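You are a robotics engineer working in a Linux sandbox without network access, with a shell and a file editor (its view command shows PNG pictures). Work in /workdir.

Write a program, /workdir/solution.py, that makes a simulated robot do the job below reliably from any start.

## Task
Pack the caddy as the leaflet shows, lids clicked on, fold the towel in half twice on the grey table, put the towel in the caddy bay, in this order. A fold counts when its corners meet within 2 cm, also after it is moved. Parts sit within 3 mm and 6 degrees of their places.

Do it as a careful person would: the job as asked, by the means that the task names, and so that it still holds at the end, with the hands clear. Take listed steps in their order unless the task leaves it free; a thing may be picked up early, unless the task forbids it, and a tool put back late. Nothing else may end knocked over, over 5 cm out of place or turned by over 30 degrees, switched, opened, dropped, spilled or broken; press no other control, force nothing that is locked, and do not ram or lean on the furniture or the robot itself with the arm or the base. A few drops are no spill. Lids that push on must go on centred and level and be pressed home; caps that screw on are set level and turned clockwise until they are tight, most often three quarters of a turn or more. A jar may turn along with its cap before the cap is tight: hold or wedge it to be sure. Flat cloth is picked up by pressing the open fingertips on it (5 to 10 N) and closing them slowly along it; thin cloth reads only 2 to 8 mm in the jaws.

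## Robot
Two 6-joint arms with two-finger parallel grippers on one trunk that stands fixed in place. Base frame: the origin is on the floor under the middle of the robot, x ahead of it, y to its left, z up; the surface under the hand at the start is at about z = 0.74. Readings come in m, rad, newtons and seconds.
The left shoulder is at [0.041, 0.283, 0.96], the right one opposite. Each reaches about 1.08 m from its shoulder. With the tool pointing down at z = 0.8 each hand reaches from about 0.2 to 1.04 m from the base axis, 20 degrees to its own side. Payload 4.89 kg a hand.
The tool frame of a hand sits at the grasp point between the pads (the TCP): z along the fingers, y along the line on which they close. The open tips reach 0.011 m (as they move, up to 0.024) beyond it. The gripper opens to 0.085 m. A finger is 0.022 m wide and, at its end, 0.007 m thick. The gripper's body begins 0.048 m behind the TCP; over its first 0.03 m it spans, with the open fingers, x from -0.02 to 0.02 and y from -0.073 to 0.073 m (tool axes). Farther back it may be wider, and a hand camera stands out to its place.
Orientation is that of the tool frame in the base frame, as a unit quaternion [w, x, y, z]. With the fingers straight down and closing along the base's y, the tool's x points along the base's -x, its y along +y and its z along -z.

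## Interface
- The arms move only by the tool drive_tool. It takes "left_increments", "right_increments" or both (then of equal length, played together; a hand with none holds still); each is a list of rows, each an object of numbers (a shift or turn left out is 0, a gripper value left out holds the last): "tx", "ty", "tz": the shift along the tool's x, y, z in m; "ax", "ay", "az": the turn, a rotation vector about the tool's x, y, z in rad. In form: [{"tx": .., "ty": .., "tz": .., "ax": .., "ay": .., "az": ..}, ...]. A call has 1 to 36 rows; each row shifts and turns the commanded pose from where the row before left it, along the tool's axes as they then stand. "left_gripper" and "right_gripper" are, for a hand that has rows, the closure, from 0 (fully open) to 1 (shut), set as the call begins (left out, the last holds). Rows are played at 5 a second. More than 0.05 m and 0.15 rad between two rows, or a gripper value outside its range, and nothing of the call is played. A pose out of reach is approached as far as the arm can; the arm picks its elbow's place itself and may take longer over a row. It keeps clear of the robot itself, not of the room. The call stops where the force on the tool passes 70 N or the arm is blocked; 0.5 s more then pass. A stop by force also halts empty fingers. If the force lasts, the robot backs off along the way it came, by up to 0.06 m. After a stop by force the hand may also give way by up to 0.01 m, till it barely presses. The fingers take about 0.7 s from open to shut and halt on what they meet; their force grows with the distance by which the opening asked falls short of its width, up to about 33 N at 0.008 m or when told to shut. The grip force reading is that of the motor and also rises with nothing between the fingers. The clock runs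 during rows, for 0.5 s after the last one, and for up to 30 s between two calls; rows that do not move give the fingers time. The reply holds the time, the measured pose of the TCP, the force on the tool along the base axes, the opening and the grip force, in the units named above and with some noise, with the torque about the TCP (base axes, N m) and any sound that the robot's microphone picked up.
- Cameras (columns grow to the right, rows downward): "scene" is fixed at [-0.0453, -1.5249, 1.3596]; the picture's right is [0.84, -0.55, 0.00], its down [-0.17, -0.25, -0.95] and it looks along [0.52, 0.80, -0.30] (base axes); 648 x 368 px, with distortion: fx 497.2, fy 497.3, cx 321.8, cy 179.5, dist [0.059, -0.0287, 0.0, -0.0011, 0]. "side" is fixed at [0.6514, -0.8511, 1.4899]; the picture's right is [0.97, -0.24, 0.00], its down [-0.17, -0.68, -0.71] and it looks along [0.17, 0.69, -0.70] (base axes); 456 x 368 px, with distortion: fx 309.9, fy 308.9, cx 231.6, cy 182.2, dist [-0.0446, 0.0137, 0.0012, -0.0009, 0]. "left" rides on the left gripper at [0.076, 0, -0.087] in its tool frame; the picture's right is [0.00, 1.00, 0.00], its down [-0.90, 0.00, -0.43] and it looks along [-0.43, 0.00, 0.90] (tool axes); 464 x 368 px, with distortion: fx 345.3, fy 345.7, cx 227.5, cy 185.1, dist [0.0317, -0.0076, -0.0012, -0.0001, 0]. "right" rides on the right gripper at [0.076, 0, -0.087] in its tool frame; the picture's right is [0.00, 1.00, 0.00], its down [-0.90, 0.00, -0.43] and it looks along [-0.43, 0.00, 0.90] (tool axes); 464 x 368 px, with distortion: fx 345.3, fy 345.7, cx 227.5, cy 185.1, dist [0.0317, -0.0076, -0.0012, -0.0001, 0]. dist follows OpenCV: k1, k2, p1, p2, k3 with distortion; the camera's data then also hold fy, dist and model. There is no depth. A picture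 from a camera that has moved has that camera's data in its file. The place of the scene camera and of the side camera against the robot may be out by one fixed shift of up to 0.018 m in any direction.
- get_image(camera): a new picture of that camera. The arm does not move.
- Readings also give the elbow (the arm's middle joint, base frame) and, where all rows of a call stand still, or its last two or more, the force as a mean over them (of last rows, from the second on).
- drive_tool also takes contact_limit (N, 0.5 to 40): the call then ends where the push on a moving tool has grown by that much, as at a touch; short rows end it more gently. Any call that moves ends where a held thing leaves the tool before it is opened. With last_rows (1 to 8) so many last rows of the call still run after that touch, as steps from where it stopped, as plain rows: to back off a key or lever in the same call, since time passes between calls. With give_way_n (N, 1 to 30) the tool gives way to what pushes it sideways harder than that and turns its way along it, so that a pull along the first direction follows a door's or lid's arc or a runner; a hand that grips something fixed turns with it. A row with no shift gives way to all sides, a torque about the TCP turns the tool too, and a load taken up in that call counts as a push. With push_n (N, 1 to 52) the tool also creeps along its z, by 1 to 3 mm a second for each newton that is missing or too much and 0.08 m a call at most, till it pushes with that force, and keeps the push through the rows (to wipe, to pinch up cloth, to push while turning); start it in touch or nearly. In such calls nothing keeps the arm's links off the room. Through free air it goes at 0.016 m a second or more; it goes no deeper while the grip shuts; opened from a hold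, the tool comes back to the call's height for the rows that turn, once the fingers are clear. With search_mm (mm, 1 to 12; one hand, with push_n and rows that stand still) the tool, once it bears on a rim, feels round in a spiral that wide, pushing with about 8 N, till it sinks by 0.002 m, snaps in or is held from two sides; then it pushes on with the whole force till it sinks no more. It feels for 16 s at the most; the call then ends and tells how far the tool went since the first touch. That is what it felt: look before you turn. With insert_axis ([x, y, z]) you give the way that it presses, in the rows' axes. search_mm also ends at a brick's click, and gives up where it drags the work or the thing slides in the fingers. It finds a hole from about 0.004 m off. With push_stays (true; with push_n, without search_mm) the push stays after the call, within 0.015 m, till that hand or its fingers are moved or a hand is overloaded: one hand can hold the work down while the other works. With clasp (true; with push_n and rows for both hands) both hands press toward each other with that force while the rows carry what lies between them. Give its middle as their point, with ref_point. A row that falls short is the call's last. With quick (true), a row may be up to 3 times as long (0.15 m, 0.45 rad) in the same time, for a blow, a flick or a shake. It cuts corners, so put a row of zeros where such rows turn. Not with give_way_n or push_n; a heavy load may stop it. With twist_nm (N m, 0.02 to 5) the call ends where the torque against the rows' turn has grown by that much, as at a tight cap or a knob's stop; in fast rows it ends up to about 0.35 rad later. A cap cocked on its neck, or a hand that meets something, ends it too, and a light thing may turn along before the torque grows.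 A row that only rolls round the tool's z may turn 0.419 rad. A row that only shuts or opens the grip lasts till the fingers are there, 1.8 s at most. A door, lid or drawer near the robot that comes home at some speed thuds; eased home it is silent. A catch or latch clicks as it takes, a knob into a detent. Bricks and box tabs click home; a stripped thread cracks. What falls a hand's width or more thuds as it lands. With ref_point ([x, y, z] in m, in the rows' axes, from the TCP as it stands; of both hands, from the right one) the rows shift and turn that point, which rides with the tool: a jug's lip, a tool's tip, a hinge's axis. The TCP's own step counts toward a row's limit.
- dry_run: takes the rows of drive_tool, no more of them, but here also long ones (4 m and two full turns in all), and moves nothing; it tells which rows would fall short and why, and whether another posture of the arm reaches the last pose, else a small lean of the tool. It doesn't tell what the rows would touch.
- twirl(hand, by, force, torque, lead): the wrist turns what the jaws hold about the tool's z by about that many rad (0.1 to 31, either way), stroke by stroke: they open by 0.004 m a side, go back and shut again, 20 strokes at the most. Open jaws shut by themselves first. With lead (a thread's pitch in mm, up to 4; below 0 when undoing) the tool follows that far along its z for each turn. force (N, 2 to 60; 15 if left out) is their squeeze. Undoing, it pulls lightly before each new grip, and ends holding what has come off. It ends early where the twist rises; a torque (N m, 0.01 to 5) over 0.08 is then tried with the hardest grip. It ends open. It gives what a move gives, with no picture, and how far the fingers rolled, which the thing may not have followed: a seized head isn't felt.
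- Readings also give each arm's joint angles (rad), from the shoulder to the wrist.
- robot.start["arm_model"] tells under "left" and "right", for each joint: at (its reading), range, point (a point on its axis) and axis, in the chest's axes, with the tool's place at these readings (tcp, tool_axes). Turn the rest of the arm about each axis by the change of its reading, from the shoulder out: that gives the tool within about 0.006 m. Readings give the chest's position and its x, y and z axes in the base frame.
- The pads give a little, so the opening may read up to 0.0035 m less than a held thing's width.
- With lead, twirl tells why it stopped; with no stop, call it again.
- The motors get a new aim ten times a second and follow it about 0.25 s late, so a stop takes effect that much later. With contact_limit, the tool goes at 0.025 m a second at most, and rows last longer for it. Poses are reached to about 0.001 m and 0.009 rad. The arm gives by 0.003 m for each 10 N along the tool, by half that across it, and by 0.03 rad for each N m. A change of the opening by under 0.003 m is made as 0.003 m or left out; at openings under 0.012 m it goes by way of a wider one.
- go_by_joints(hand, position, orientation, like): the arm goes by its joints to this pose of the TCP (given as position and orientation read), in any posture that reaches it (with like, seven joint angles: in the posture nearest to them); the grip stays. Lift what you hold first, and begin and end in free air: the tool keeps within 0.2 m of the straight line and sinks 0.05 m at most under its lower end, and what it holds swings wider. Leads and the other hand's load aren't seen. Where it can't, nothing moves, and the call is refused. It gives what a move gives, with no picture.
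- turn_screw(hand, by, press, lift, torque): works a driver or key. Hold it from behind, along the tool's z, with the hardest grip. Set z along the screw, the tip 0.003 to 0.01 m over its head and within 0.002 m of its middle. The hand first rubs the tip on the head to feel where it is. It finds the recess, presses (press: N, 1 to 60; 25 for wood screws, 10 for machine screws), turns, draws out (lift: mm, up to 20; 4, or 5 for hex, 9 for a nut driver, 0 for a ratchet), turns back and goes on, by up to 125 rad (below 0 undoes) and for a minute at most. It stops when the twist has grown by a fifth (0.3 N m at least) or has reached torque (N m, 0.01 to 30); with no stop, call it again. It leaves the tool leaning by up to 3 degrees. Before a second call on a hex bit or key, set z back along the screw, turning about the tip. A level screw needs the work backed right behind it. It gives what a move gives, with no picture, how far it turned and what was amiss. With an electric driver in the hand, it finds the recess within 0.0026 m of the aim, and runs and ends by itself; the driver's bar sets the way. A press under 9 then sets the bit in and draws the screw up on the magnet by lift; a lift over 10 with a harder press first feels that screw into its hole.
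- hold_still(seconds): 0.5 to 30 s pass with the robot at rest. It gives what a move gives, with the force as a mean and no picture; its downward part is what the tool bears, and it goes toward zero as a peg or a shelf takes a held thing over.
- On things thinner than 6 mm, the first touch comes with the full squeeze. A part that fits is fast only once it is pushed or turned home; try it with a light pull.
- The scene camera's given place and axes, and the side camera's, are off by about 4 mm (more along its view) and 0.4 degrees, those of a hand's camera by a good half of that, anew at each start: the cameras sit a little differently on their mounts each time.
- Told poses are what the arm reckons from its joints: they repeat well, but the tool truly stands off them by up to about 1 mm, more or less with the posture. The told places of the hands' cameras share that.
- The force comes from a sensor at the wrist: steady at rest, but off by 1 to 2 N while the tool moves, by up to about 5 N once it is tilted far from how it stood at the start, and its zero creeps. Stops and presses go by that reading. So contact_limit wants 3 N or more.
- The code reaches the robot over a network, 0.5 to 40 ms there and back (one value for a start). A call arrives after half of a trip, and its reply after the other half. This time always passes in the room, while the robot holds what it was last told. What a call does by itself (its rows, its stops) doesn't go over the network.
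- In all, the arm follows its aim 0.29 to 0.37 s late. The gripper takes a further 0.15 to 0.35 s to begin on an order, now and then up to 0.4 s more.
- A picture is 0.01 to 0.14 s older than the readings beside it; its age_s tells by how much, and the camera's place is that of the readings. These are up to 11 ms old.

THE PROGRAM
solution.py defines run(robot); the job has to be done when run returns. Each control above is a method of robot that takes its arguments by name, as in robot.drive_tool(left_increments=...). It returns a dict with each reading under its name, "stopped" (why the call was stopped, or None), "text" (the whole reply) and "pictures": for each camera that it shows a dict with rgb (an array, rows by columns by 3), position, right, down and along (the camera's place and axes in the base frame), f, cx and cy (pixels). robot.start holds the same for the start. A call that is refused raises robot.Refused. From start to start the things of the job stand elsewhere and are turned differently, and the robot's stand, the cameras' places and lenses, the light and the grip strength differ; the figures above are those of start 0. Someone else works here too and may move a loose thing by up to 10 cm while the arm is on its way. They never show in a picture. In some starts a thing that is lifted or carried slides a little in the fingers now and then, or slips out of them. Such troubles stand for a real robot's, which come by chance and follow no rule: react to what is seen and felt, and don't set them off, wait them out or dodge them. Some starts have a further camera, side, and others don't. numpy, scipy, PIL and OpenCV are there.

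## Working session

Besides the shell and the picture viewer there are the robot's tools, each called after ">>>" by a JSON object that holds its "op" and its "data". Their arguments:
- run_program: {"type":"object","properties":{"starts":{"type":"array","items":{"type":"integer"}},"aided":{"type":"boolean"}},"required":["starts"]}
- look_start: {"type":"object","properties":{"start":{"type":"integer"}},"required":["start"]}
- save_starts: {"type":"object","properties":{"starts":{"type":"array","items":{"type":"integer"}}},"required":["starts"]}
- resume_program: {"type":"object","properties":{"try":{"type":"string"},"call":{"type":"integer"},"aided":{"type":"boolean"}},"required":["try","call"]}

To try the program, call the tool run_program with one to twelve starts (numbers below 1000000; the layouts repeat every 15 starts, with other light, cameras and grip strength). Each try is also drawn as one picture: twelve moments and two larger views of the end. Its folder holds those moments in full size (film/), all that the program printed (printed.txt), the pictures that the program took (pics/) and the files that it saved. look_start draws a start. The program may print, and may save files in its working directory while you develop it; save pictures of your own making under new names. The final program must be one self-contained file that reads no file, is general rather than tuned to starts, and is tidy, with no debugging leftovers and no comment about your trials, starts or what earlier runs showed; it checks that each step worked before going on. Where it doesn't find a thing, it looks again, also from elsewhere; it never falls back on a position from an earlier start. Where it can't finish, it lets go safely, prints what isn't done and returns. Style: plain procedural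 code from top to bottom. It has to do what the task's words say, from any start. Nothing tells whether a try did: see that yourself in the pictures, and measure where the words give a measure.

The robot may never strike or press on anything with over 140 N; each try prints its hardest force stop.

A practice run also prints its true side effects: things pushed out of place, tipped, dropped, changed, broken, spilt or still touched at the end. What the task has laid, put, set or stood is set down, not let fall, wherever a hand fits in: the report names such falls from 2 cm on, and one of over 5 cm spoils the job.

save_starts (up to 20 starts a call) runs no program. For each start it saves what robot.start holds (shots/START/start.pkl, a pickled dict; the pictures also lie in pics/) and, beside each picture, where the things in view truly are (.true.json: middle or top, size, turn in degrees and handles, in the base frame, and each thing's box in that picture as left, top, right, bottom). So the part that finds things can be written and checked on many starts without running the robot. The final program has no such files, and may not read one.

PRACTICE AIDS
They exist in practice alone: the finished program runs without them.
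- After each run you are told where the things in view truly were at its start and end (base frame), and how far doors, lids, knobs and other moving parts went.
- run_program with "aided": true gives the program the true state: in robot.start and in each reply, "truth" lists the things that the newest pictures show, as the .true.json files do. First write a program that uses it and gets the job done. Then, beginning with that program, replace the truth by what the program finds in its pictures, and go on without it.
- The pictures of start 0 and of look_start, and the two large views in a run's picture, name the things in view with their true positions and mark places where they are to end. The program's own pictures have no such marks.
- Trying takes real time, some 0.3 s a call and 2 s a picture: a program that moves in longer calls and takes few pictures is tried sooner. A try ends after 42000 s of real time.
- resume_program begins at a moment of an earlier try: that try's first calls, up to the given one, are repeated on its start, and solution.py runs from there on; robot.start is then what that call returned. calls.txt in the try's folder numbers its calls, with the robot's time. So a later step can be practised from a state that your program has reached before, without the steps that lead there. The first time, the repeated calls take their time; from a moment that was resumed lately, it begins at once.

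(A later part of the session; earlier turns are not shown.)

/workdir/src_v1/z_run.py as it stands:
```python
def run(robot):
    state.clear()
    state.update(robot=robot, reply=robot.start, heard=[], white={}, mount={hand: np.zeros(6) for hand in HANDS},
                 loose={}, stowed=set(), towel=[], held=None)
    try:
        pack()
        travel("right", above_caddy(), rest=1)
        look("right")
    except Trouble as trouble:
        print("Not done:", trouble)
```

```bash
cd /workdir && ls runs/015_start38 | tail -40; for s in 40 45 46 38; do echo "== $s"; sed '/PACKED/,$d' runs/015_start$s/log.txt | grep -E "Trying|!|Not done|stopped|slip" | cut -c1-220; done; cat src/z_run.py src/dev.py
```

```text
424_right_survey.pkl
425_right_hem.png
427_scene_under.png
432_left_clasped.png
433_right_clasped.png
434_scene_clasped.png
437_scene_hang2.png
439_scene_draped.png
441_left_first_fold.pkl
442_right_first_fold.pkl
443_scene_back.png
445_scene_over.png
447_scene_opened.png
450_right_survey.pkl
451_right_fold1.png
454_scene_under.png
459_left_clasped.png
460_scene_clasped.png
462_right_edge_near.pkl
470_scene_pinched.png
472_scene_over.png
476_right_farletgo.png
478_scene_opened.png
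481_right_survey.pkl
482_right_fold2.png
484_left_under.png
489_right_clasped.png
490_left_clasped.png
492_left_carry.png
494_left_inbay.png
498_right_stow_towel.pkl
499_right_end.png
505_right_patted.png
calls.txt
film
film.png
log.txt
pics
printed.txt
solution.py
== 40
[ 351.6 c200]    ! wait<press_lid<click_lid ['heard: snap']
[ 352.6 c201]    ! press_lid<click_lid ['stopped in row 1 (right hand): the held thing left the tool; the commanded pose is now the measured one']
[ 395.7 c226]    ! wait<press_lid<click_lid ['heard: snap']
[ 451.2 c257]    ! wait<press_lid<click_lid ['heard: snap']
[ 519.6 c294]    ! wait<press_lid<click_lid ['heard: snap']
[ 560.5 c317] Trying again: the fingers met something at the black stopwatch
[ 579.6 c330]    ! move<carry<stow_watch ['stopped in row 17 (right hand): the held thing left the tool; the commanded pose is now the measured one']
[ 579.6 c330] Trying again: what the hand held slipped out of the fingers
[ 613.0 c351] Trying again: can't find the stopwatch
== 45
[ 171.0 c103]    ! move<carry<stow_bottle ['stopped in row 21 (right hand): the held thing left the tool; the commanded pose is now the measured one']
[ 171.0 c103] Trying again: what the hand held slipped out of the fingers
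[ 338.0 c196] Trying again: can't find a bottle
[ 370.1 c214] Trying again: can't find a bottle
[ 401.4 c232] Trying again: can't find a bottle
[ 443.1 c257]    ! wait<press_lid<click_lid ['heard: snap']
[ 477.7 c277]    ! wait<click_lid ['heard: snap']
[ 536.0 c313]    ! wait<press_lid<click_lid ['heard: snap']
== 46
[ 139.8 c89]    ! move<carry<stow_bottle ['stops so far: 1, the hardest at 70 N', 'stopped in row 13 (right hand): the force on the tool passed its limit at 70 N (the readings are from after the stop); the commanded pose
[ 139.8 c89] Trying again: a move was stopped: stopped in row 13 (right hand): the force on the tool passed its limit at 70 N (the readings are from after the stop); the commanded pose is now the measured one
[ 148.0 c90]    ! move<carry<put_down<let_go ['stops so far: 1, the hardest at 70 N']
[ 149.6 c91]    ! feel<put_down<let_go ['stops so far: 1, the hardest at 70 N']
[ 150.9 c92]    ! wait<set_jaws<release<put_down ['stops so far: 1, the hardest at 70 N']
[ 151.9 c93]    ! move<put_down<let_go ['stops so far: 1, the hardest at 70 N']
[ 152.8 c94]    ! move<travel ['stops so far: 1, the hardest at 70 N']
[ 154.6 c95]    ! move<travel<search_for<refind_caddy ['stops so far: 1, the hardest at 70 N']
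[ 157.2 c98]    ! move<travel<locate ['stops so far: 1, the hardest at 70 N']
[ 163.3 c100]    ! move<travel<pick<fetch ['stops so far: 1, the hardest at 70 N']
[ 164.9 c102]    ! move<close_on<pick<fetch ['stops so far: 1, the hardest at 70 N']
[ 166.9 c103]    ! feel<close_on<pick<fetch ['stops so far: 1, the hardest at 70 N']
[ 168.0 c104]    ! move<settle<close_on<pick ['stops so far: 1, the hardest at 70 N']
[ 169.0 c105]    ! move<settle<close_on<pick ['stops so far: 1, the hardest at 70 N']
[ 170.1 c106]    ! move<settle<close_on<pick ['stops so far: 1, the hardest at 70 N']
[ 172.2 c107]    ! wait<set_jaws<close_on<pick ['stops so far: 1, the hardest at 70 N']
[ 176.8 c108]    ! move<carry<stow_bottle ['stops so far: 1, the hardest at 70 N']
[ 177.7 c110]    ! move<stow_bottle ['stops so far: 1, the hardest at 70 N']
[ 182.1 c111]    ! feel<stow_bottle ['stops so far: 1, the hardest at 70 N']
[ 183.4 c112]    ! wait<set_jaws<release<stow_bottle ['stops so far: 1, the hardest at 70 N']
[ 184.4 c113]    ! move<stow_bottle ['stops so far: 1, the hardest at 70 N']
[ 187.4 c116]    ! move<travel<locate ['stops so far: 1, the hardest at 70 N']
[ 193.2 c118]    ! move<travel<pick<fetch ['stops so far: 1, the hardest at 70 N']
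[ 194.8 c120]    ! move<close_on<pick<fetch ['stops so far: 1, the hardest at 70 N']
[ 197.0 c121]    ! feel<close_on<pick<fetch ['stops so far: 1, the hardest at 70 N']
[ 198.1 c122]    ! move<settle<close_on<pick ['stops so far: 1, the hardest at 70 N']
[ 199.1 c123]    ! move<settle<close_on<pick ['stops so far: 1, the hardest at 70 N']
[ 200.6 c124]    ! wait<set_jaws<close_on<pick ['stops so far: 1, the hardest at 70 N']
[ 205.6 c125]    ! move<carry<stow_bottle ['stops so far: 1, the hardest at 70 N']
[ 206.6 c127]    ! move<stow_bottle ['stops so far: 1, the hardest at 70 N']
[ 211.0 c128]    ! feel<stow_bottle ['stops so far: 1, the hardest at 70 N']
[ 212.4 c129]    ! wait<set_jaws<release<stow_bottle ['stops so far: 1, the hardest at 70 N']
[ 213.5 c130]    ! move<stow_bottle ['stops so far: 1, the hardest at 70 N']
[ 216.3 c133]    ! move<travel<locate ['stops so far: 1, the hardest at 70 N']
[ 221.1 c135]    ! move<travel<pick<fetch ['stops so far: 1, the hardest at 70 N']
[ 222.8 c137]    ! move<close_on<pick<fetch ['stops so far: 1, the hardest at 70 N']
[ 225.0 c138]    ! feel<close_on<pick<fetch ['stops so far: 1, the hardest at 70 N']
[ 226.1 c139]    ! move<settle<close_on<pick ['stops so far: 1, the hardest at 70 N']
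[ 227.1 c140]    ! move<settle<close_on<pick ['stops so far: 1, the hardest at 70 N']
[ 228.2 c141]    ! move<settle<close_on<pick ['stops so far: 1, the hardest at 70 N']
[ 230.3 c142]    ! wait<set_jaws<close_on<pick ['stops so far: 1, the hardest at 70 N']
[ 238.8 c143]    ! move<carry<stow_bottle ['stops so far: 1, the hardest at 70 N']
[ 245.3 c144]    ! move<carry<stow_bottle ['stops so far: 1, the hardest at 70 N']
[ 246.3 c146]    ! move<stow_bottle ['stops so far: 1, the hardest at 70 N']
[ 250.7 c147]    ! feel<stow_bottle ['stops so far: 1, the hardest at 70 N']
[ 252.0 c148]    ! wait<set_jaws<release<stow_bottle ['stops so far: 1, the hardest at 70 N']
[ 253.0 c149]    ! move<stow_bottle ['stops so far: 1, the hardest at 70 N']
[ 256.2 c152]    ! move<travel<locate ['stops so far: 1, the hardest at 70 N']
[ 259.4 c154]    ! move<travel<pick<fetch ['stops so far: 1, the hardest at 70 N']
[ 263.1 c155]    ! move<travel<pick<fetch ['stops so far: 1, the hardest at 70 N']
[ 264.7 c157]    ! move<close_on<pick<fetch ['stops so far: 1, the hardest at 70 N']
[ 266.7 c158]    ! feel<close_on<pick<fetch ['stops so far: 1, the hardest at 70 N']
[ 268.8 c159]    ! wait<set_jaws<close_on<pick ['stops so far: 1, the hardest at 70 N']
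[ 277.8 c160]    ! move<carry<put_down<fetch ['stops so far: 1, the hardest at 70 N']
[ 283.9 c161]    ! move<carry<put_down<fetch ['stops so far: 1, the hardest at 70 N']
[ 285.4 c162]    ! feel<put_down<fetch<stow_bottle ['stops so far: 1, the hardest at 70 N']
[ 286.8 c163]    ! wait<set_jaws<release<put_down ['stops so far: 1, the hardest at 70 N']
[ 287.9 c164]    ! move<put_down<fetch<stow_bottle ['stops so far: 1, the hardest at 70 N']
[ 292.4 c165]    ! move<travel<pick<fetch ['stops so far: 1, the hardest at 70 N']
[ 294.6 c166]    ! move<travel<pick<fetch ['stops so far: 1, the hardest at 70 N']
[ 296.2 c168]    ! move<close_on<pick<fetch ['stops so far: 1, the hardest at 70 N']
[ 298.4 c169]    ! feel<close_on<pick<fetch ['stops so far: 1, the hardest at 70 N']
[ 300.5 c170]    ! wait<set_jaws<close_on<pick ['stops so far: 1, the hardest at 70 N']
[ 305.8 c171]    ! move<carry<stow_bottle ['stops so far: 1, the hardest at 70 N']
[ 306.7 c173]    ! move<stow_bottle ['stops so far: 1, the hardest at 70 N']
[ 311.2 c174]    ! feel<stow_bottle ['stops so far: 1, the hardest at 70 N']
[ 312.5 c175]    ! wait<set_jaws<release<stow_bottle ['stops so far: 1, the hardest at 70 N']
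[ 313.5 c176]    ! move<stow_bottle ['stops so far: 1, the hardest at 70 N']
[ 316.2 c179]    ! move<travel<locate ['stops so far: 1, the hardest at 70 N']
[ 323.0 c181]    ! move<travel<pick<fetch ['stops so far: 1, the hardest at 70 N']
[ 324.6 c183]    ! move<close_on<pick<fetch ['stops so far: 1, the hardest at 70 N']
[ 326.6 c184]    ! feel<close_on<pick<fetch ['stops so far: 1, the hardest at 70 N']
[ 329.0 c185]    ! wait<set_jaws<close_on<pick ['stops so far: 1, the hardest at 70 N']
[ 333.5 c186]    ! move<carry<click_lid ['stops so far: 1, the hardest at 70 N']
[ 334.7 c188]    ! move<click_lid ['stops so far: 1, the hardest at 70 N']
[ 338.0 c189]    ! feel<click_lid ['stops so far: 1, the hardest at 70 N']
[ 339.8 c190]    ! wait<click_lid ['heard: snap', 'stops so far: 1, the hardest at 70 N']
[ 341.5 c191]    ! wait<set_jaws<release<click_lid ['stops so far: 1, the hardest at 70 N']
[ 344.2 c193]    ! move<travel<locate ['stops so far: 1, the hardest at 70 N']
[ 349.6 c195]    ! move<travel<pick<fetch ['stops so far: 1, the hardest at 70 N']
[ 351.2 c197]    ! move<close_on<pick<fetch ['stops so far: 1, the hardest at 70 N']
[ 353.6 c198]    ! feel<close_on<pick<fetch ['stops so far: 1, the hardest at 70 N']
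[ 354.6 c199]    ! move<settle<close_on<pick ['stops so far: 1, the hardest at 70 N']
[ 355.7 c200]    ! move<settle<close_on<pick ['stops so far: 1, the hardest at 70 N']
[ 356.7 c201]    ! move<settle<close_on<pick ['stops so far: 1, the hardest at 70 N']
[ 358.2 c202]    ! wait<set_jaws<close_on<pick ['stops so far: 1, the hardest at 70 N']
[ 364.1 c203]    ! move<carry<click_lid ['stops so far: 1, the hardest at 70 N']
[ 365.2 c205]    ! move<click_lid ['stops so far: 1, the hardest at 70 N']
[ 366.3 c206]    ! move<settle<click_lid ['stops so far: 1, the hardest at 70 N']
[ 367.4 c207]    ! move<settle<click_lid ['stops so far: 1, the hardest at 70 N']
[ 370.4 c208]    ! feel<click_lid ['stops so far: 1, the hardest at 70 N']
[ 372.3 c209]    ! wait<click_lid ['heard: snap', 'stops so far: 1, the hardest at 70 N']
[ 374.0 c210]    ! wait<set_jaws<release<click_lid ['stops so far: 1, the hardest at 70 N']
[ 376.9 c212]    ! move<travel<locate ['stops so far: 1, the hardest at 70 N']
[ 382.4 c214]    ! move<travel<pick<fetch ['stops so far: 1, the hardest at 70 N']
[ 383.9 c216]    ! move<close_on<pick<fetch ['stops so far: 1, the hardest at 70 N']
[ 386.2 c217]    ! feel<close_on<pick<fetch ['stops so far: 1, the hardest at 70 N']
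[ 388.1 c218]    ! wait<set_jaws<close_on<pick ['stops so far: 1, the hardest at 70 N']
[ 394.4 c219]    ! move<carry<click_lid ['stops so far: 1, the hardest at 70 N']
[ 395.5 c221]    ! move<click_lid ['stops so far: 1, the hardest at 70 N']
[ 396.6 c222]    ! move<settle<click_lid ['stops so far: 1, the hardest at 70 N']
[ 397.6 c223]    ! move<settle<click_lid ['stops so far: 1, the hardest at 70 N']
[ 398.7 c224]    ! move<settle<click_lid ['stops so far: 1, the hardest at 70 N']
[ 401.9 c225]    ! feel<click_lid ['stops so far: 1, the hardest at 70 N']
[ 403.7 c226]    ! wait<click_lid ['stops so far: 1, the hardest at 70 N']
[ 405.8 c227]    ! wait<set_jaws<release<click_lid ['stops so far: 1, the hardest at 70 N']
[ 406.7 c228]    ! move<press_lid<click_lid ['stops so far: 1, the hardest at 70 N']
[ 409.1 c229]    ! wait<set_jaws<press_lid<click_lid ['stops so far: 1, the hardest at 70 N']
[ 410.4 c230]    ! feel<press_lid<click_lid ['stops so far: 1, the hardest at 70 N']
[ 412.6 c231]    ! wait<press_lid<click_lid ['heard: snap', 'stops so far: 1, the hardest at 70 N']
[ 414.1 c232]    ! press_lid<click_lid ['stops so far: 1, the hardest at 70 N']
[ 415.0 c233]    ! move<press_lid<click_lid ['stops so far: 1, the hardest at 70 N']
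[ 418.1 c235]    ! move<travel<locate ['stops so far: 1, the hardest at 70 N']
[ 422.2 c237]    ! move<travel<pick<fetch ['stops so far: 1, the hardest at 70 N']
[ 423.8 c239]    ! move<close_on<pick<fetch ['stops so far: 1, the hardest at 70 N']
[ 426.0 c240]    ! feel<close_on<pick<fetch ['stops so far: 1, the hardest at 70 N']
[ 427.1 c241]    ! move<settle<close_on<pick ['stops so far: 1, the hardest at 70 N']
[ 428.1 c242]    ! move<settle<close_on<pick ['stops so far: 1, the hardest at 70 N']
[ 429.2 c243]    ! move<settle<close_on<pick ['stops so far: 1, the hardest at 70 N']
[ 430.4 c244]    ! wait<set_jaws<close_on<pick ['stops so far: 1, the hardest at 70 N']
[ 436.9 c245]    ! move<carry<click_lid ['stops so far: 1, the hardest at 70 N']
[ 438.1 c247]    ! move<click_lid ['stops so far: 1, the hardest at 70 N']
[ 439.1 c248]    ! move<settle<click_lid ['stops so far: 1, the hardest at 70 N']
[ 440.1 c249]    ! move<settle<click_lid ['stops so far: 1, the hardest at 70 N']
[ 441.2 c250]    ! move<settle<click_lid ['stops so far: 1, the hardest at 70 N']
[ 444.5 c251]    ! feel<click_lid ['stops so far: 1, the hardest at 70 N']
[ 446.3 c252]    ! wait<click_lid ['stops so far: 1, the hardest at 70 N']
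[ 448.2 c253]    ! wait<set_jaws<release<click_lid ['stops so far: 1, the hardest at 70 N']
[ 449.0 c254]    ! move<press_lid<click_lid ['stops so far: 1, the hardest at 70 N']
[ 450.5 c255]    ! wait<set_jaws<press_lid<click_lid ['stops so far: 1, the hardest at 70 N']
[ 451.8 c256]    ! feel<press_lid<click_lid ['stops so far: 1, the hardest at 70 N']
[ 454.6 c257]    ! wait<press_lid<click_lid ['heard: snap', 'stops so far: 1, the hardest at 70 N']
[ 456.1 c258]    ! press_lid<click_lid ['stops so far: 1, the hardest at 70 N']
[ 456.9 c259]    ! move<press_lid<click_lid ['stops so far: 1, the hardest at 70 N']
[ 459.4 c260]    ! move<travel<search_for<stow_watch ['stops so far: 1, the hardest at 70 N']
[ 463.1 c262]    ! move<travel<pick<fetch ['stops so far: 1, the hardest at 70 N']
[ 464.7 c264]    ! move<close_on<pick<fetch ['stops so far: 1, the hardest at 70 N']
[ 466.9 c265]    ! feel<close_on<pick<fetch ['stops so far: 1, the hardest at 70 N']
[ 468.0 c266]    ! move<settle<close_on<pick ['stops so far: 1, the hardest at 70 N']
[ 469.1 c267]    ! move<settle<close_on<pick ['stops so far: 1, the hardest at 70 N']
[ 470.1 c268]    ! move<settle<close_on<pick ['stops so far: 1, the hardest at 70 N']
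[ 472.2 c269]    ! wait<set_jaws<close_on<pick ['stops so far: 1, the hardest at 70 N']
[ 478.8 c270]    ! move<carry<put_down<fetch ['stops so far: 1, the hardest at 70 N']
[ 480.1 c271]    ! feel<put_down<fetch<stow_watch ['stops so far: 1, the hardest at 70 N']
[ 481.5 c272]    ! wait<set_jaws<release<put_down ['stops so far: 1, the hardest at 70 N']
[ 482.6 c273]    ! move<put_down<fetch<stow_watch ['stops so far: 1, the hardest at 70 N']
[ 485.9 c274]    ! move<travel<pick<fetch ['stops so far: 1, the hardest at 70 N']
[ 487.5 c276]    ! move<close_on<pick<fetch ['stops so far: 1, the hardest at 70 N']
[ 489.7 c277]    ! feel<close_on<pick<fetch ['stops so far: 1, the hardest at 70 N']
[ 490.8 c278]    ! move<settle<close_on<pick ['stops so far: 1, the hardest at 70 N']
[ 491.8 c279]    ! move<settle<close_on<pick ['stops so far: 1, the hardest at 70 N']
[ 492.9 c280]    ! move<settle<close_on<pick ['stops so far: 1, the hardest at 70 N']
[ 494.9 c281]    ! wait<set_jaws<close_on<pick ['stops so far: 1, the hardest at 70 N']
[ 501.5 c282]    ! move<carry<stow_watch ['stops so far: 1, the hardest at 70 N']
[ 504.1 c284]    ! feel<stow_watch ['stops so far: 1, the hardest at 70 N']
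[ 505.1 c285]    ! move<stow_watch ['stops so far: 1, the hardest at 70 N']
[ 506.2 c286]    ! move<settle<stow_watch ['stops so far: 1, the hardest at 70 N']
[ 508.2 c287]    ! feel<stow_watch ['stops so far: 1, the hardest at 70 N']
[ 509.7 c288]    ! wait<set_jaws<release<stow_watch ['stops so far: 1, the hardest at 70 N']
[ 510.9 c289]    ! move<stow_watch ['stops so far: 1, the hardest at 70 N']
[ 515.0 c291]    ! move<travel<stow_watch ['stops so far: 1, the hardest at 70 N']
== 38
[ 298.4 c176]    ! wait<click_lid ['heard: snap']
[ 342.5 c201]    ! wait<press_lid<click_lid ['heard: snap']
[ 403.3 c237]    ! wait<press_lid<click_lid ['heard: snap']
[ 469.1 c275]    ! wait<press_lid<click_lid ['heard: snap']
def run(robot):
    state.clear()
    state.update(robot=robot, reply=robot.start, heard="", white={}, mount={hand: np.zeros(6) for hand in HANDS},
                 loose={}, stowed=set(), mouth={}, towel=[], held=None, pinching=set())
    try:
        pack()
        do_towel()
    except Trouble as trouble:
        print("Not done:", trouble)


# ======== development only
import pickle as _pk, time as _time, sys as _sys, builtins as _bi
np.set_printoptions(precision=4, suppress=True, linewidth=200)
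_LOG=open('log.txt','w'); _N=[0,0]
def print(*a):
    t=state.get('reply',{}).get('t',0)
    s=' '.join(('%.4f'%x if isinstance(x,(float,np.floating)) else str(x)) for x in a).replace('np.float64','').replace('np.float32','')
    _LOG.write('[%6.1f c%d] %s\n'%(t,_N[1],s)); _LOG.flush()
    if s.startswith('Not done'): _bi.print(s)
note=print
def _stack(): 
    f=_sys._getframe(2); o=[]
    while f and f.f_code.co_name!='run':
        if f.f_code.co_name not in('w','attempt','move_hands','follow','drive','<lambda>','stow_next','pack'): o.append(f.f_code.co_name)
        f=f.f_back
    return '<'.join(o[:4])
class _R:
    def __init__(s,r): s.r=r; s.start=r.start; s.Refused=r.Refused
    def drive_tool(s,**k):
        _N[1]+=1; r=s.r.drive_tool(**k)
        ex=[l for l in r['text'].split('\n') if not l.startswith(('left','right','chest','t:'))]
        ex=[l[:260] for l in ex if 'changed by as much as was asked' not in l]
        if ex: state['reply']=r; print('   !',_stack(),ex)
        return r
    def get_image(s,camera):
        _N[1]+=1; r=s.r.get_image(camera=camera); _N[0]+=1
        tag=_stack().split('<'); tag=tag[1] if tag[0]=='look' and len(tag)>1 else tag[0]
        st={k:v for k,v in state.items() if k not in('robot','reply')}
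        _pk.dump((r['pictures'][camera],r.get('truth'),{k:v for k,v in state['reply'].items() if k not in('pictures','truth')},st),open('%03d_%s_%s.pkl'%(_N[1],camera,tag),'wb'))
        state['truth']=r.get('truth')
        return r
    def __getattr__(s,n): return getattr(s.r,n)
def _trace(n,show=True):
    f=globals()[n]
    def w(*a,**k):
        r=f(*a,**k)
        print(n,*[x for x in a if isinstance(x,(str,tuple,float))],'->',r if show else '')
        return r
    w.__name__=n; globals()[n]=w
for _n in ('find_caddy','find_rack','find_dividers','read_leaflet','pick','sight'): _trace(_n)
_cal=calibrate
def calibrate():
    _cal(); print('calibrated',state['caddy'],state['mount']['right']*1000,'edge',state['edge'])
_run=run
_pack=pack
def pack():
    tr=state['robot'].start.get('truth') or []
    for t in tr:
        if t['name']=='caddy bay': state['bay0']=np.array(t['top'][:2])
        if t['name']=='towel': state['tw']=t
    _pack(); print('PACKED')
def run(robot):
    t=_time.time()
    try: _run(_R(robot))
    except Exception:
        import traceback; print(traceback.format_exc()); raise
    finally: print('wall',_time.time()-t)
_att=attempt
def attempt(step,*a,**k):
    try: return _att(step,*a,tries=3)
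    except Trouble as t: print('GAVE UP',t)
BAYS=[[0.73,-0.37],[0.73,-0.416],[0.737,-0.403],[0.735,-0.448],[0.736,-0.449],[0.741,-0.31],[0.74,-0.318],[0.741,-0.36],[0.726,-0.389],[0.716,-0.497],[0.731,-0.341],[0.743,-0.307],[0.724,-0.372],[0.732,-0.45],[0.723,-0.309]]
def peek(tag,own=()):
    if 'truth' not in state['robot'].start: return
    idle=[h for h in HANDS if tips_of(h)[0]<0.6 and tips_of(h)[2]>0.95 and h not in state['pinching']]
    t=[]
    for cam in list(own)+idle[:1]+['scene']:
        _N[1]+=1; r=state['robot'].r.get_image(camera=cam)
        cv2.imwrite('%03d_%s_%s.png'%(_N[1],cam,tag.replace(' ','')),r['pictures'][cam]['rgb'][:,:,::-1] if cam=='scene' else r['pictures'][cam]['rgb'][::-1,::-1,::-1])
        t=[x for x in r['truth'] if x['name']=='towel']
        if t and (cam not in own or idle==[] and cam=='x' or cam==own[-1] and tag!='clasped'): break
    if t:
        c=np.array(t[0]['own_corners']); d=np.round(1000*length(c[:,None]-c)[np.triu_indices(4,1)]).astype(int)
        print('PEEK',tag,np.round(1000*(c-[0,0,TABLE])).astype(int).tolist(),'d',d.tolist(),'open',t[0]['lies_open'],'top',round(1000*(t[0]['top_z']-TABLE)),'tips',[np.round(1000*(tips_of(h)-[0,0,TABLE])).astype(int).tolist() for h in HANDS if h in state['pinching']])
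    else: print('PEEK',tag,'not seen')
```

```bash
cd /workdir && cat src/a_head.py src/b_motion.py
```

```text
"""Pack the training caddy, fold the towel in half twice and lay it in the caddy's bay.

Lengths are in metres and angles in radians.
A place is (x, y, heading) on the table.
A pose of a hand is (x, y, z, lean x, lean y, yaw): the tool points down, is turned by the yaw
and is then swung by the lean, a level vector that points where the fingertips swing to.
"""
import cv2
import numpy as np
from scipy.ndimage import maximum_filter1d, minimum_filter1d, uniform_filter1d
from scipy.optimize import least_squares
from scipy.sparse import coo_matrix
from scipy.sparse.csgraph import dijkstra
from scipy.spatial import cKDTree
from scipy.spatial.transform import Rotation

TABLE = 0.74
HANDS = ("left", "right")
SIDE = {"left": 1, "right": -1}
DEGREE = np.pi / 180

# The arms and grippers.
PAN_AXIS = {"left": np.array([0.06, 0.42, 0.96]), "right": np.array([0.06, -0.42, 0.96])}
INWARD = {"left": -0.134, "right": 0.134}
ARM, WRIST, TOOL = 0.817, 0.1, 0.242
FULL_OPENING = 0.085
POINTING_DOWN = np.diag([-1.0, 1.0, -1.0])

# The caddy, from the middle of its bay: x toward the bottle row, y to the left.
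CADDY_FLOOR = TABLE + 0.004
ROW_X, ROW_TOP, PITCH = 0.1293, TABLE + 0.06, 0.068
POCKET = (-0.0253, -0.1635)
BAY_TOP = TABLE + 0.04
RACK_TOP = TABLE + 0.022

# The parts.
DIVIDER_HEIGHT, DIVIDER_GRIP = 0.076, 0.024
BOTTLE_HEIGHT, NECK = 0.14, 0.041
LID_WIDTH, LID_HEIGHT, SPOUT_TOP = 0.047, 0.017, 0.034
LID_SEAT = CADDY_FLOOR + BOTTLE_HEIGHT - 0.012
WATCH_LENGTH, WATCH_WIDTH, WATCH_HEIGHT, DISPLAY_X = 0.064, 0.049, 0.02, 0.0103
COLOURS = ("red", "yellow", "green", "orange")
TOWEL_LENGTH, TOWEL_WIDTH, LAYER = 0.414, 0.274, 0.005
DIAGONAL = np.hypot(TOWEL_LENGTH, TOWEL_WIDTH)
WATCH, DIVIDER = ("stopwatch", "black"), ("divider", "grey")

# The grip on the towel's faces where its hem overhangs the table.
LEVEL = 68 * DEGREE
OVERHANG, HEM_DEPTH, HEM_INSET, AJAR = 0.019, 0.026, 0.034, 0.028
BITE = 0.038

# The room that the parts take: half sides, rounding and height.
SIZES = {"bottle": (0.0, 0.0, 0.028, BOTTLE_HEIGHT), "lid": (0.0, 0.0, 0.024, SPOUT_TOP),
         "stopwatch": (0.014, 0.006, 0.018, WATCH_HEIGHT)}

# Hue (degrees), its tolerance, and the least and most saturation.
PAINT = {"red": (358, 8, 0.58, 1.0), "orange": (16, 9, 0.62, 1.0), "yellow": (45, 13, 0.6, 1.0),
         "green": (128, 30, 0.4, 1.0), "blue": (210, 22, 0.27, 1.0), "pink": (343, 20, 0.2, 0.8),
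         "brown": (31, 12, 0.35, 0.8)}

state = {}


class Trouble(Exception):
    """A step did not go as meant."""


# ---------------------------------------------------------------- geometry

def heading(angle):
    return np.array([np.cos(angle), np.sin(angle)])


def bearing(vector):
    return np.arctan2(vector[1], vector[0])


def wrapped(angle, period=2 * np.pi):
    return (angle + period / 2) % period - period / 2


def length(vector):
    return np.linalg.norm(vector, axis=-1)


def unit(vector):
    return vector / np.maximum(length(vector), 1e-12)[..., None]


def placed(place, points):
    """Points of a thing's own frame in the base frame; heights stay as they are."""
    points = np.array(points, float)
    c, s = heading(place[2])
    points[..., :2] = points[..., :2] @ np.array([[c, s], [-s, c]]) + place[:2]
    return points


def relative(place, points):
    """Table points of the base frame in a thing's own frame."""
    return placed((0.0, 0.0, -place[2]), np.asarray(points)[..., :2] - place[:2])


def pose_at(point, yaw=0.0, tilt=0.0):
    """The pose with the TCP at a point and the fingertips swung away from the hand's camera."""
    return np.array([*point, *(tilt * heading(yaw)), yaw], float)


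def swing(lean):
    return Rotation.from_rotvec(lean @ [[0.0, -1.0, 0.0], [1.0, 0.0, 0.0]]).as_matrix()


def tool_axes(pose):
    return swing(pose[..., 3:5]) @ Rotation.from_rotvec(pose[..., 5:] * [0.0, 0.0, 1.0]).as_matrix() @ POINTING_DOWN


def shifted(pose, shift):
    return pose + np.array([*shift, 0.0, 0.0, 0.0])


def raised(pose, by):
    return shifted(pose, (0.0, 0.0, by))


def at_height(pose, z):
    return raised(pose, z - pose[2])


def backed(pose, by):
    return shifted(pose, -by * tool_axes(pose)[:, 2])


def tip_reach(opening):
    """How far the fingertips stand beyond the TCP."""
    return np.sqrt(0.057 ** 2 - (opening / 2 - 0.005) ** 2) - 0.0325


def tips_at(point, yaw, tilt, opening):
    """The pose that has the middle between the fingertips at a point."""
    return backed(pose_at(point, yaw, tilt), tip_reach(opening))


def outward_yaw(hand, point):
    """The heading of the upright plane in which an arm reaches out to a point."""
    offset = point[:2] - PAN_AXIS[hand][:2]
    return bearing(offset) - np.arcsin(INWARD[hand] / length(offset))


def wrist_joints(hand, pose):
    """The middles of the three wrist joints, from the hand back to the forearm."""
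    along = tool_axes(pose)[:, 2]
    last = pose[:3] - TOOL * along
    across = np.array([*heading(outward_yaw(hand, last) + np.pi / 2), 0.0])
    middle = last - WRIST * unit(np.cross(along, across))
    return np.array([last, middle, middle - INWARD[hand] * across])


def spare_reach(hand, pose):
    """How much of the arm's length is left over at a pose; below zero it can't be reached."""
    last, middle, first = wrist_joints(hand, pose)
    if tool_axes(pose)[:, 0] @ unit(middle - last) < np.cos(165 * DEGREE):
        return -1.0
    return ARM - length(first - PAN_AXIS[hand])


def within_reach(hand, pose, spare=0.012):
    """The pose, drawn toward the shoulder as far as the arm needs it."""
    inward = -unit(pose[:2] - PAN_AXIS[hand][:2])
    for _ in range(150):
        if spare_reach(hand, pose) >= spare:
            break
        pose = shifted(pose, (*(0.003 * inward), 0.0))
    return pose


# ---------------------------------------------------------------- moving

def reading(hand, name):
    return np.array(state["reply"][f"{hand}_{name}"], float)


def pose_of(hand):
    w, x, y, z = reading(hand, "orientation")
    axes = Rotation.from_quat([x, y, z, w]).as_matrix()
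    lean = unit(axes[:2, 2]) * np.arctan2(length(axes[:2, 2]), -axes[2, 2])
    return np.array([*reading(hand, "position"), *lean, bearing(-(swing(lean).T @ axes)[:, 0])])


def tips_of(hand):
    return backed(pose_of(hand), -tip_reach(reading(hand, "opening")))[:3]


def row_between(first, second):
    axes = tool_axes(first)
    turn = Rotation.from_matrix(axes.T @ tool_axes(second)).as_rotvec()
    values = [*(axes.T @ (second[:3] - first[:3])), *turn]
    return {name: float(value) for name, value in zip(("tx", "ty", "tz", "ax", "ay", "az"), values)}


def drive(rows, openings, **options):
    """Play rows for one hand or both; True if they all ran."""
    for hand, opening in openings.items():
        options[hand + "_gripper"] = float(np.clip(1 - opening / FULL_OPENING, 0.0, 1.0))
    for first in range(0, len(next(iter(rows.values()))), 36):
        part = {hand + "_increments": rows[hand][first:first + 36] for hand in rows}
        state["reply"] = state["robot"].drive_tool(**part, **options)
        state["heard"] += " ".join(line for line in state["reply"]["text"].splitlines() if line.startswith("heard"))
        if state["held"] and "left the tool" in str(state["reply"]["stopped"]):
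            state["held"] = None
            raise Trouble("what the hand held slipped out of the fingers")
        if state["reply"]["stopped"]:
            return False
    return True


def follow(paths, step=0.045, rest=0, openings=None, **options):
    """Take each hand through its poses, in step with the other; True if nothing stopped them."""
    now = {hand: pose_of(hand) for hand in paths}
    rows = {hand: [] for hand in paths}
    for goals in zip(*paths.values()):
        changes = {hand: goal - now[hand] for hand, goal in zip(paths, goals)}
        count = 1
        for change in changes.values():
            turn = np.hypot(length(change[3:5]), change[5])
            count = max(count, int(np.ceil(max(length(change[:3]) / step, turn / 0.135))))
        for hand, change in changes.items():
            poses = [now[hand] + change * k / count for k in range(count + 1)]
            rows[hand] += [row_between(a, b) for a, b in zip(poses, poses[1:])]
            now[hand] = poses[-1]
    rows = {hand: rows[hand] + [{"tx": 0.0}] * rest for hand in rows}
    return drive(rows, openings or {}, **options)


def move_hands(paths, **options):
    """Go through free air and make sure that the hands got there."""
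    while not follow(paths, **options):
        if "left the tool" not in state["reply"]["stopped"]:
            raise Trouble("a move was stopped: " + state["reply"]["stopped"])
    for hand, path in paths.items():
        if length(pose_of(hand)[:3] - path[-1][:3]) > 0.02:
            raise Trouble(f"the {hand} hand fell short of its goal")


def move(hand, *poses, opening=None, **options):
    move_hands({hand: poses}, openings={} if opening is None else {hand: opening}, **options)


def settle(hand, pose):
    """Take out what is left between the hand and a pose close by."""
    for _ in range(3):
        if length(pose_of(hand)[:2] - pose[:2]) < 0.00025:
            break
        move(hand, pose, rest=1)


def feel(hand, pose, limit=5.0, step=0.004):
    """Go slowly toward a pose; True if the hand met something on the way."""
    return not follow({hand: [pose]}, step=step, contact_limit=limit)


def wait(hands, count, opening=None, **options):
    openings = {} if opening is None else {hand: opening for hand in hands}
    return drive({hand: [{"tx": 0.0}] * count for hand in hands}, openings, **options)


def set_jaws(hand, opening):
    wait([hand], 1, opening)
    return float(reading(hand, "opening"))
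```

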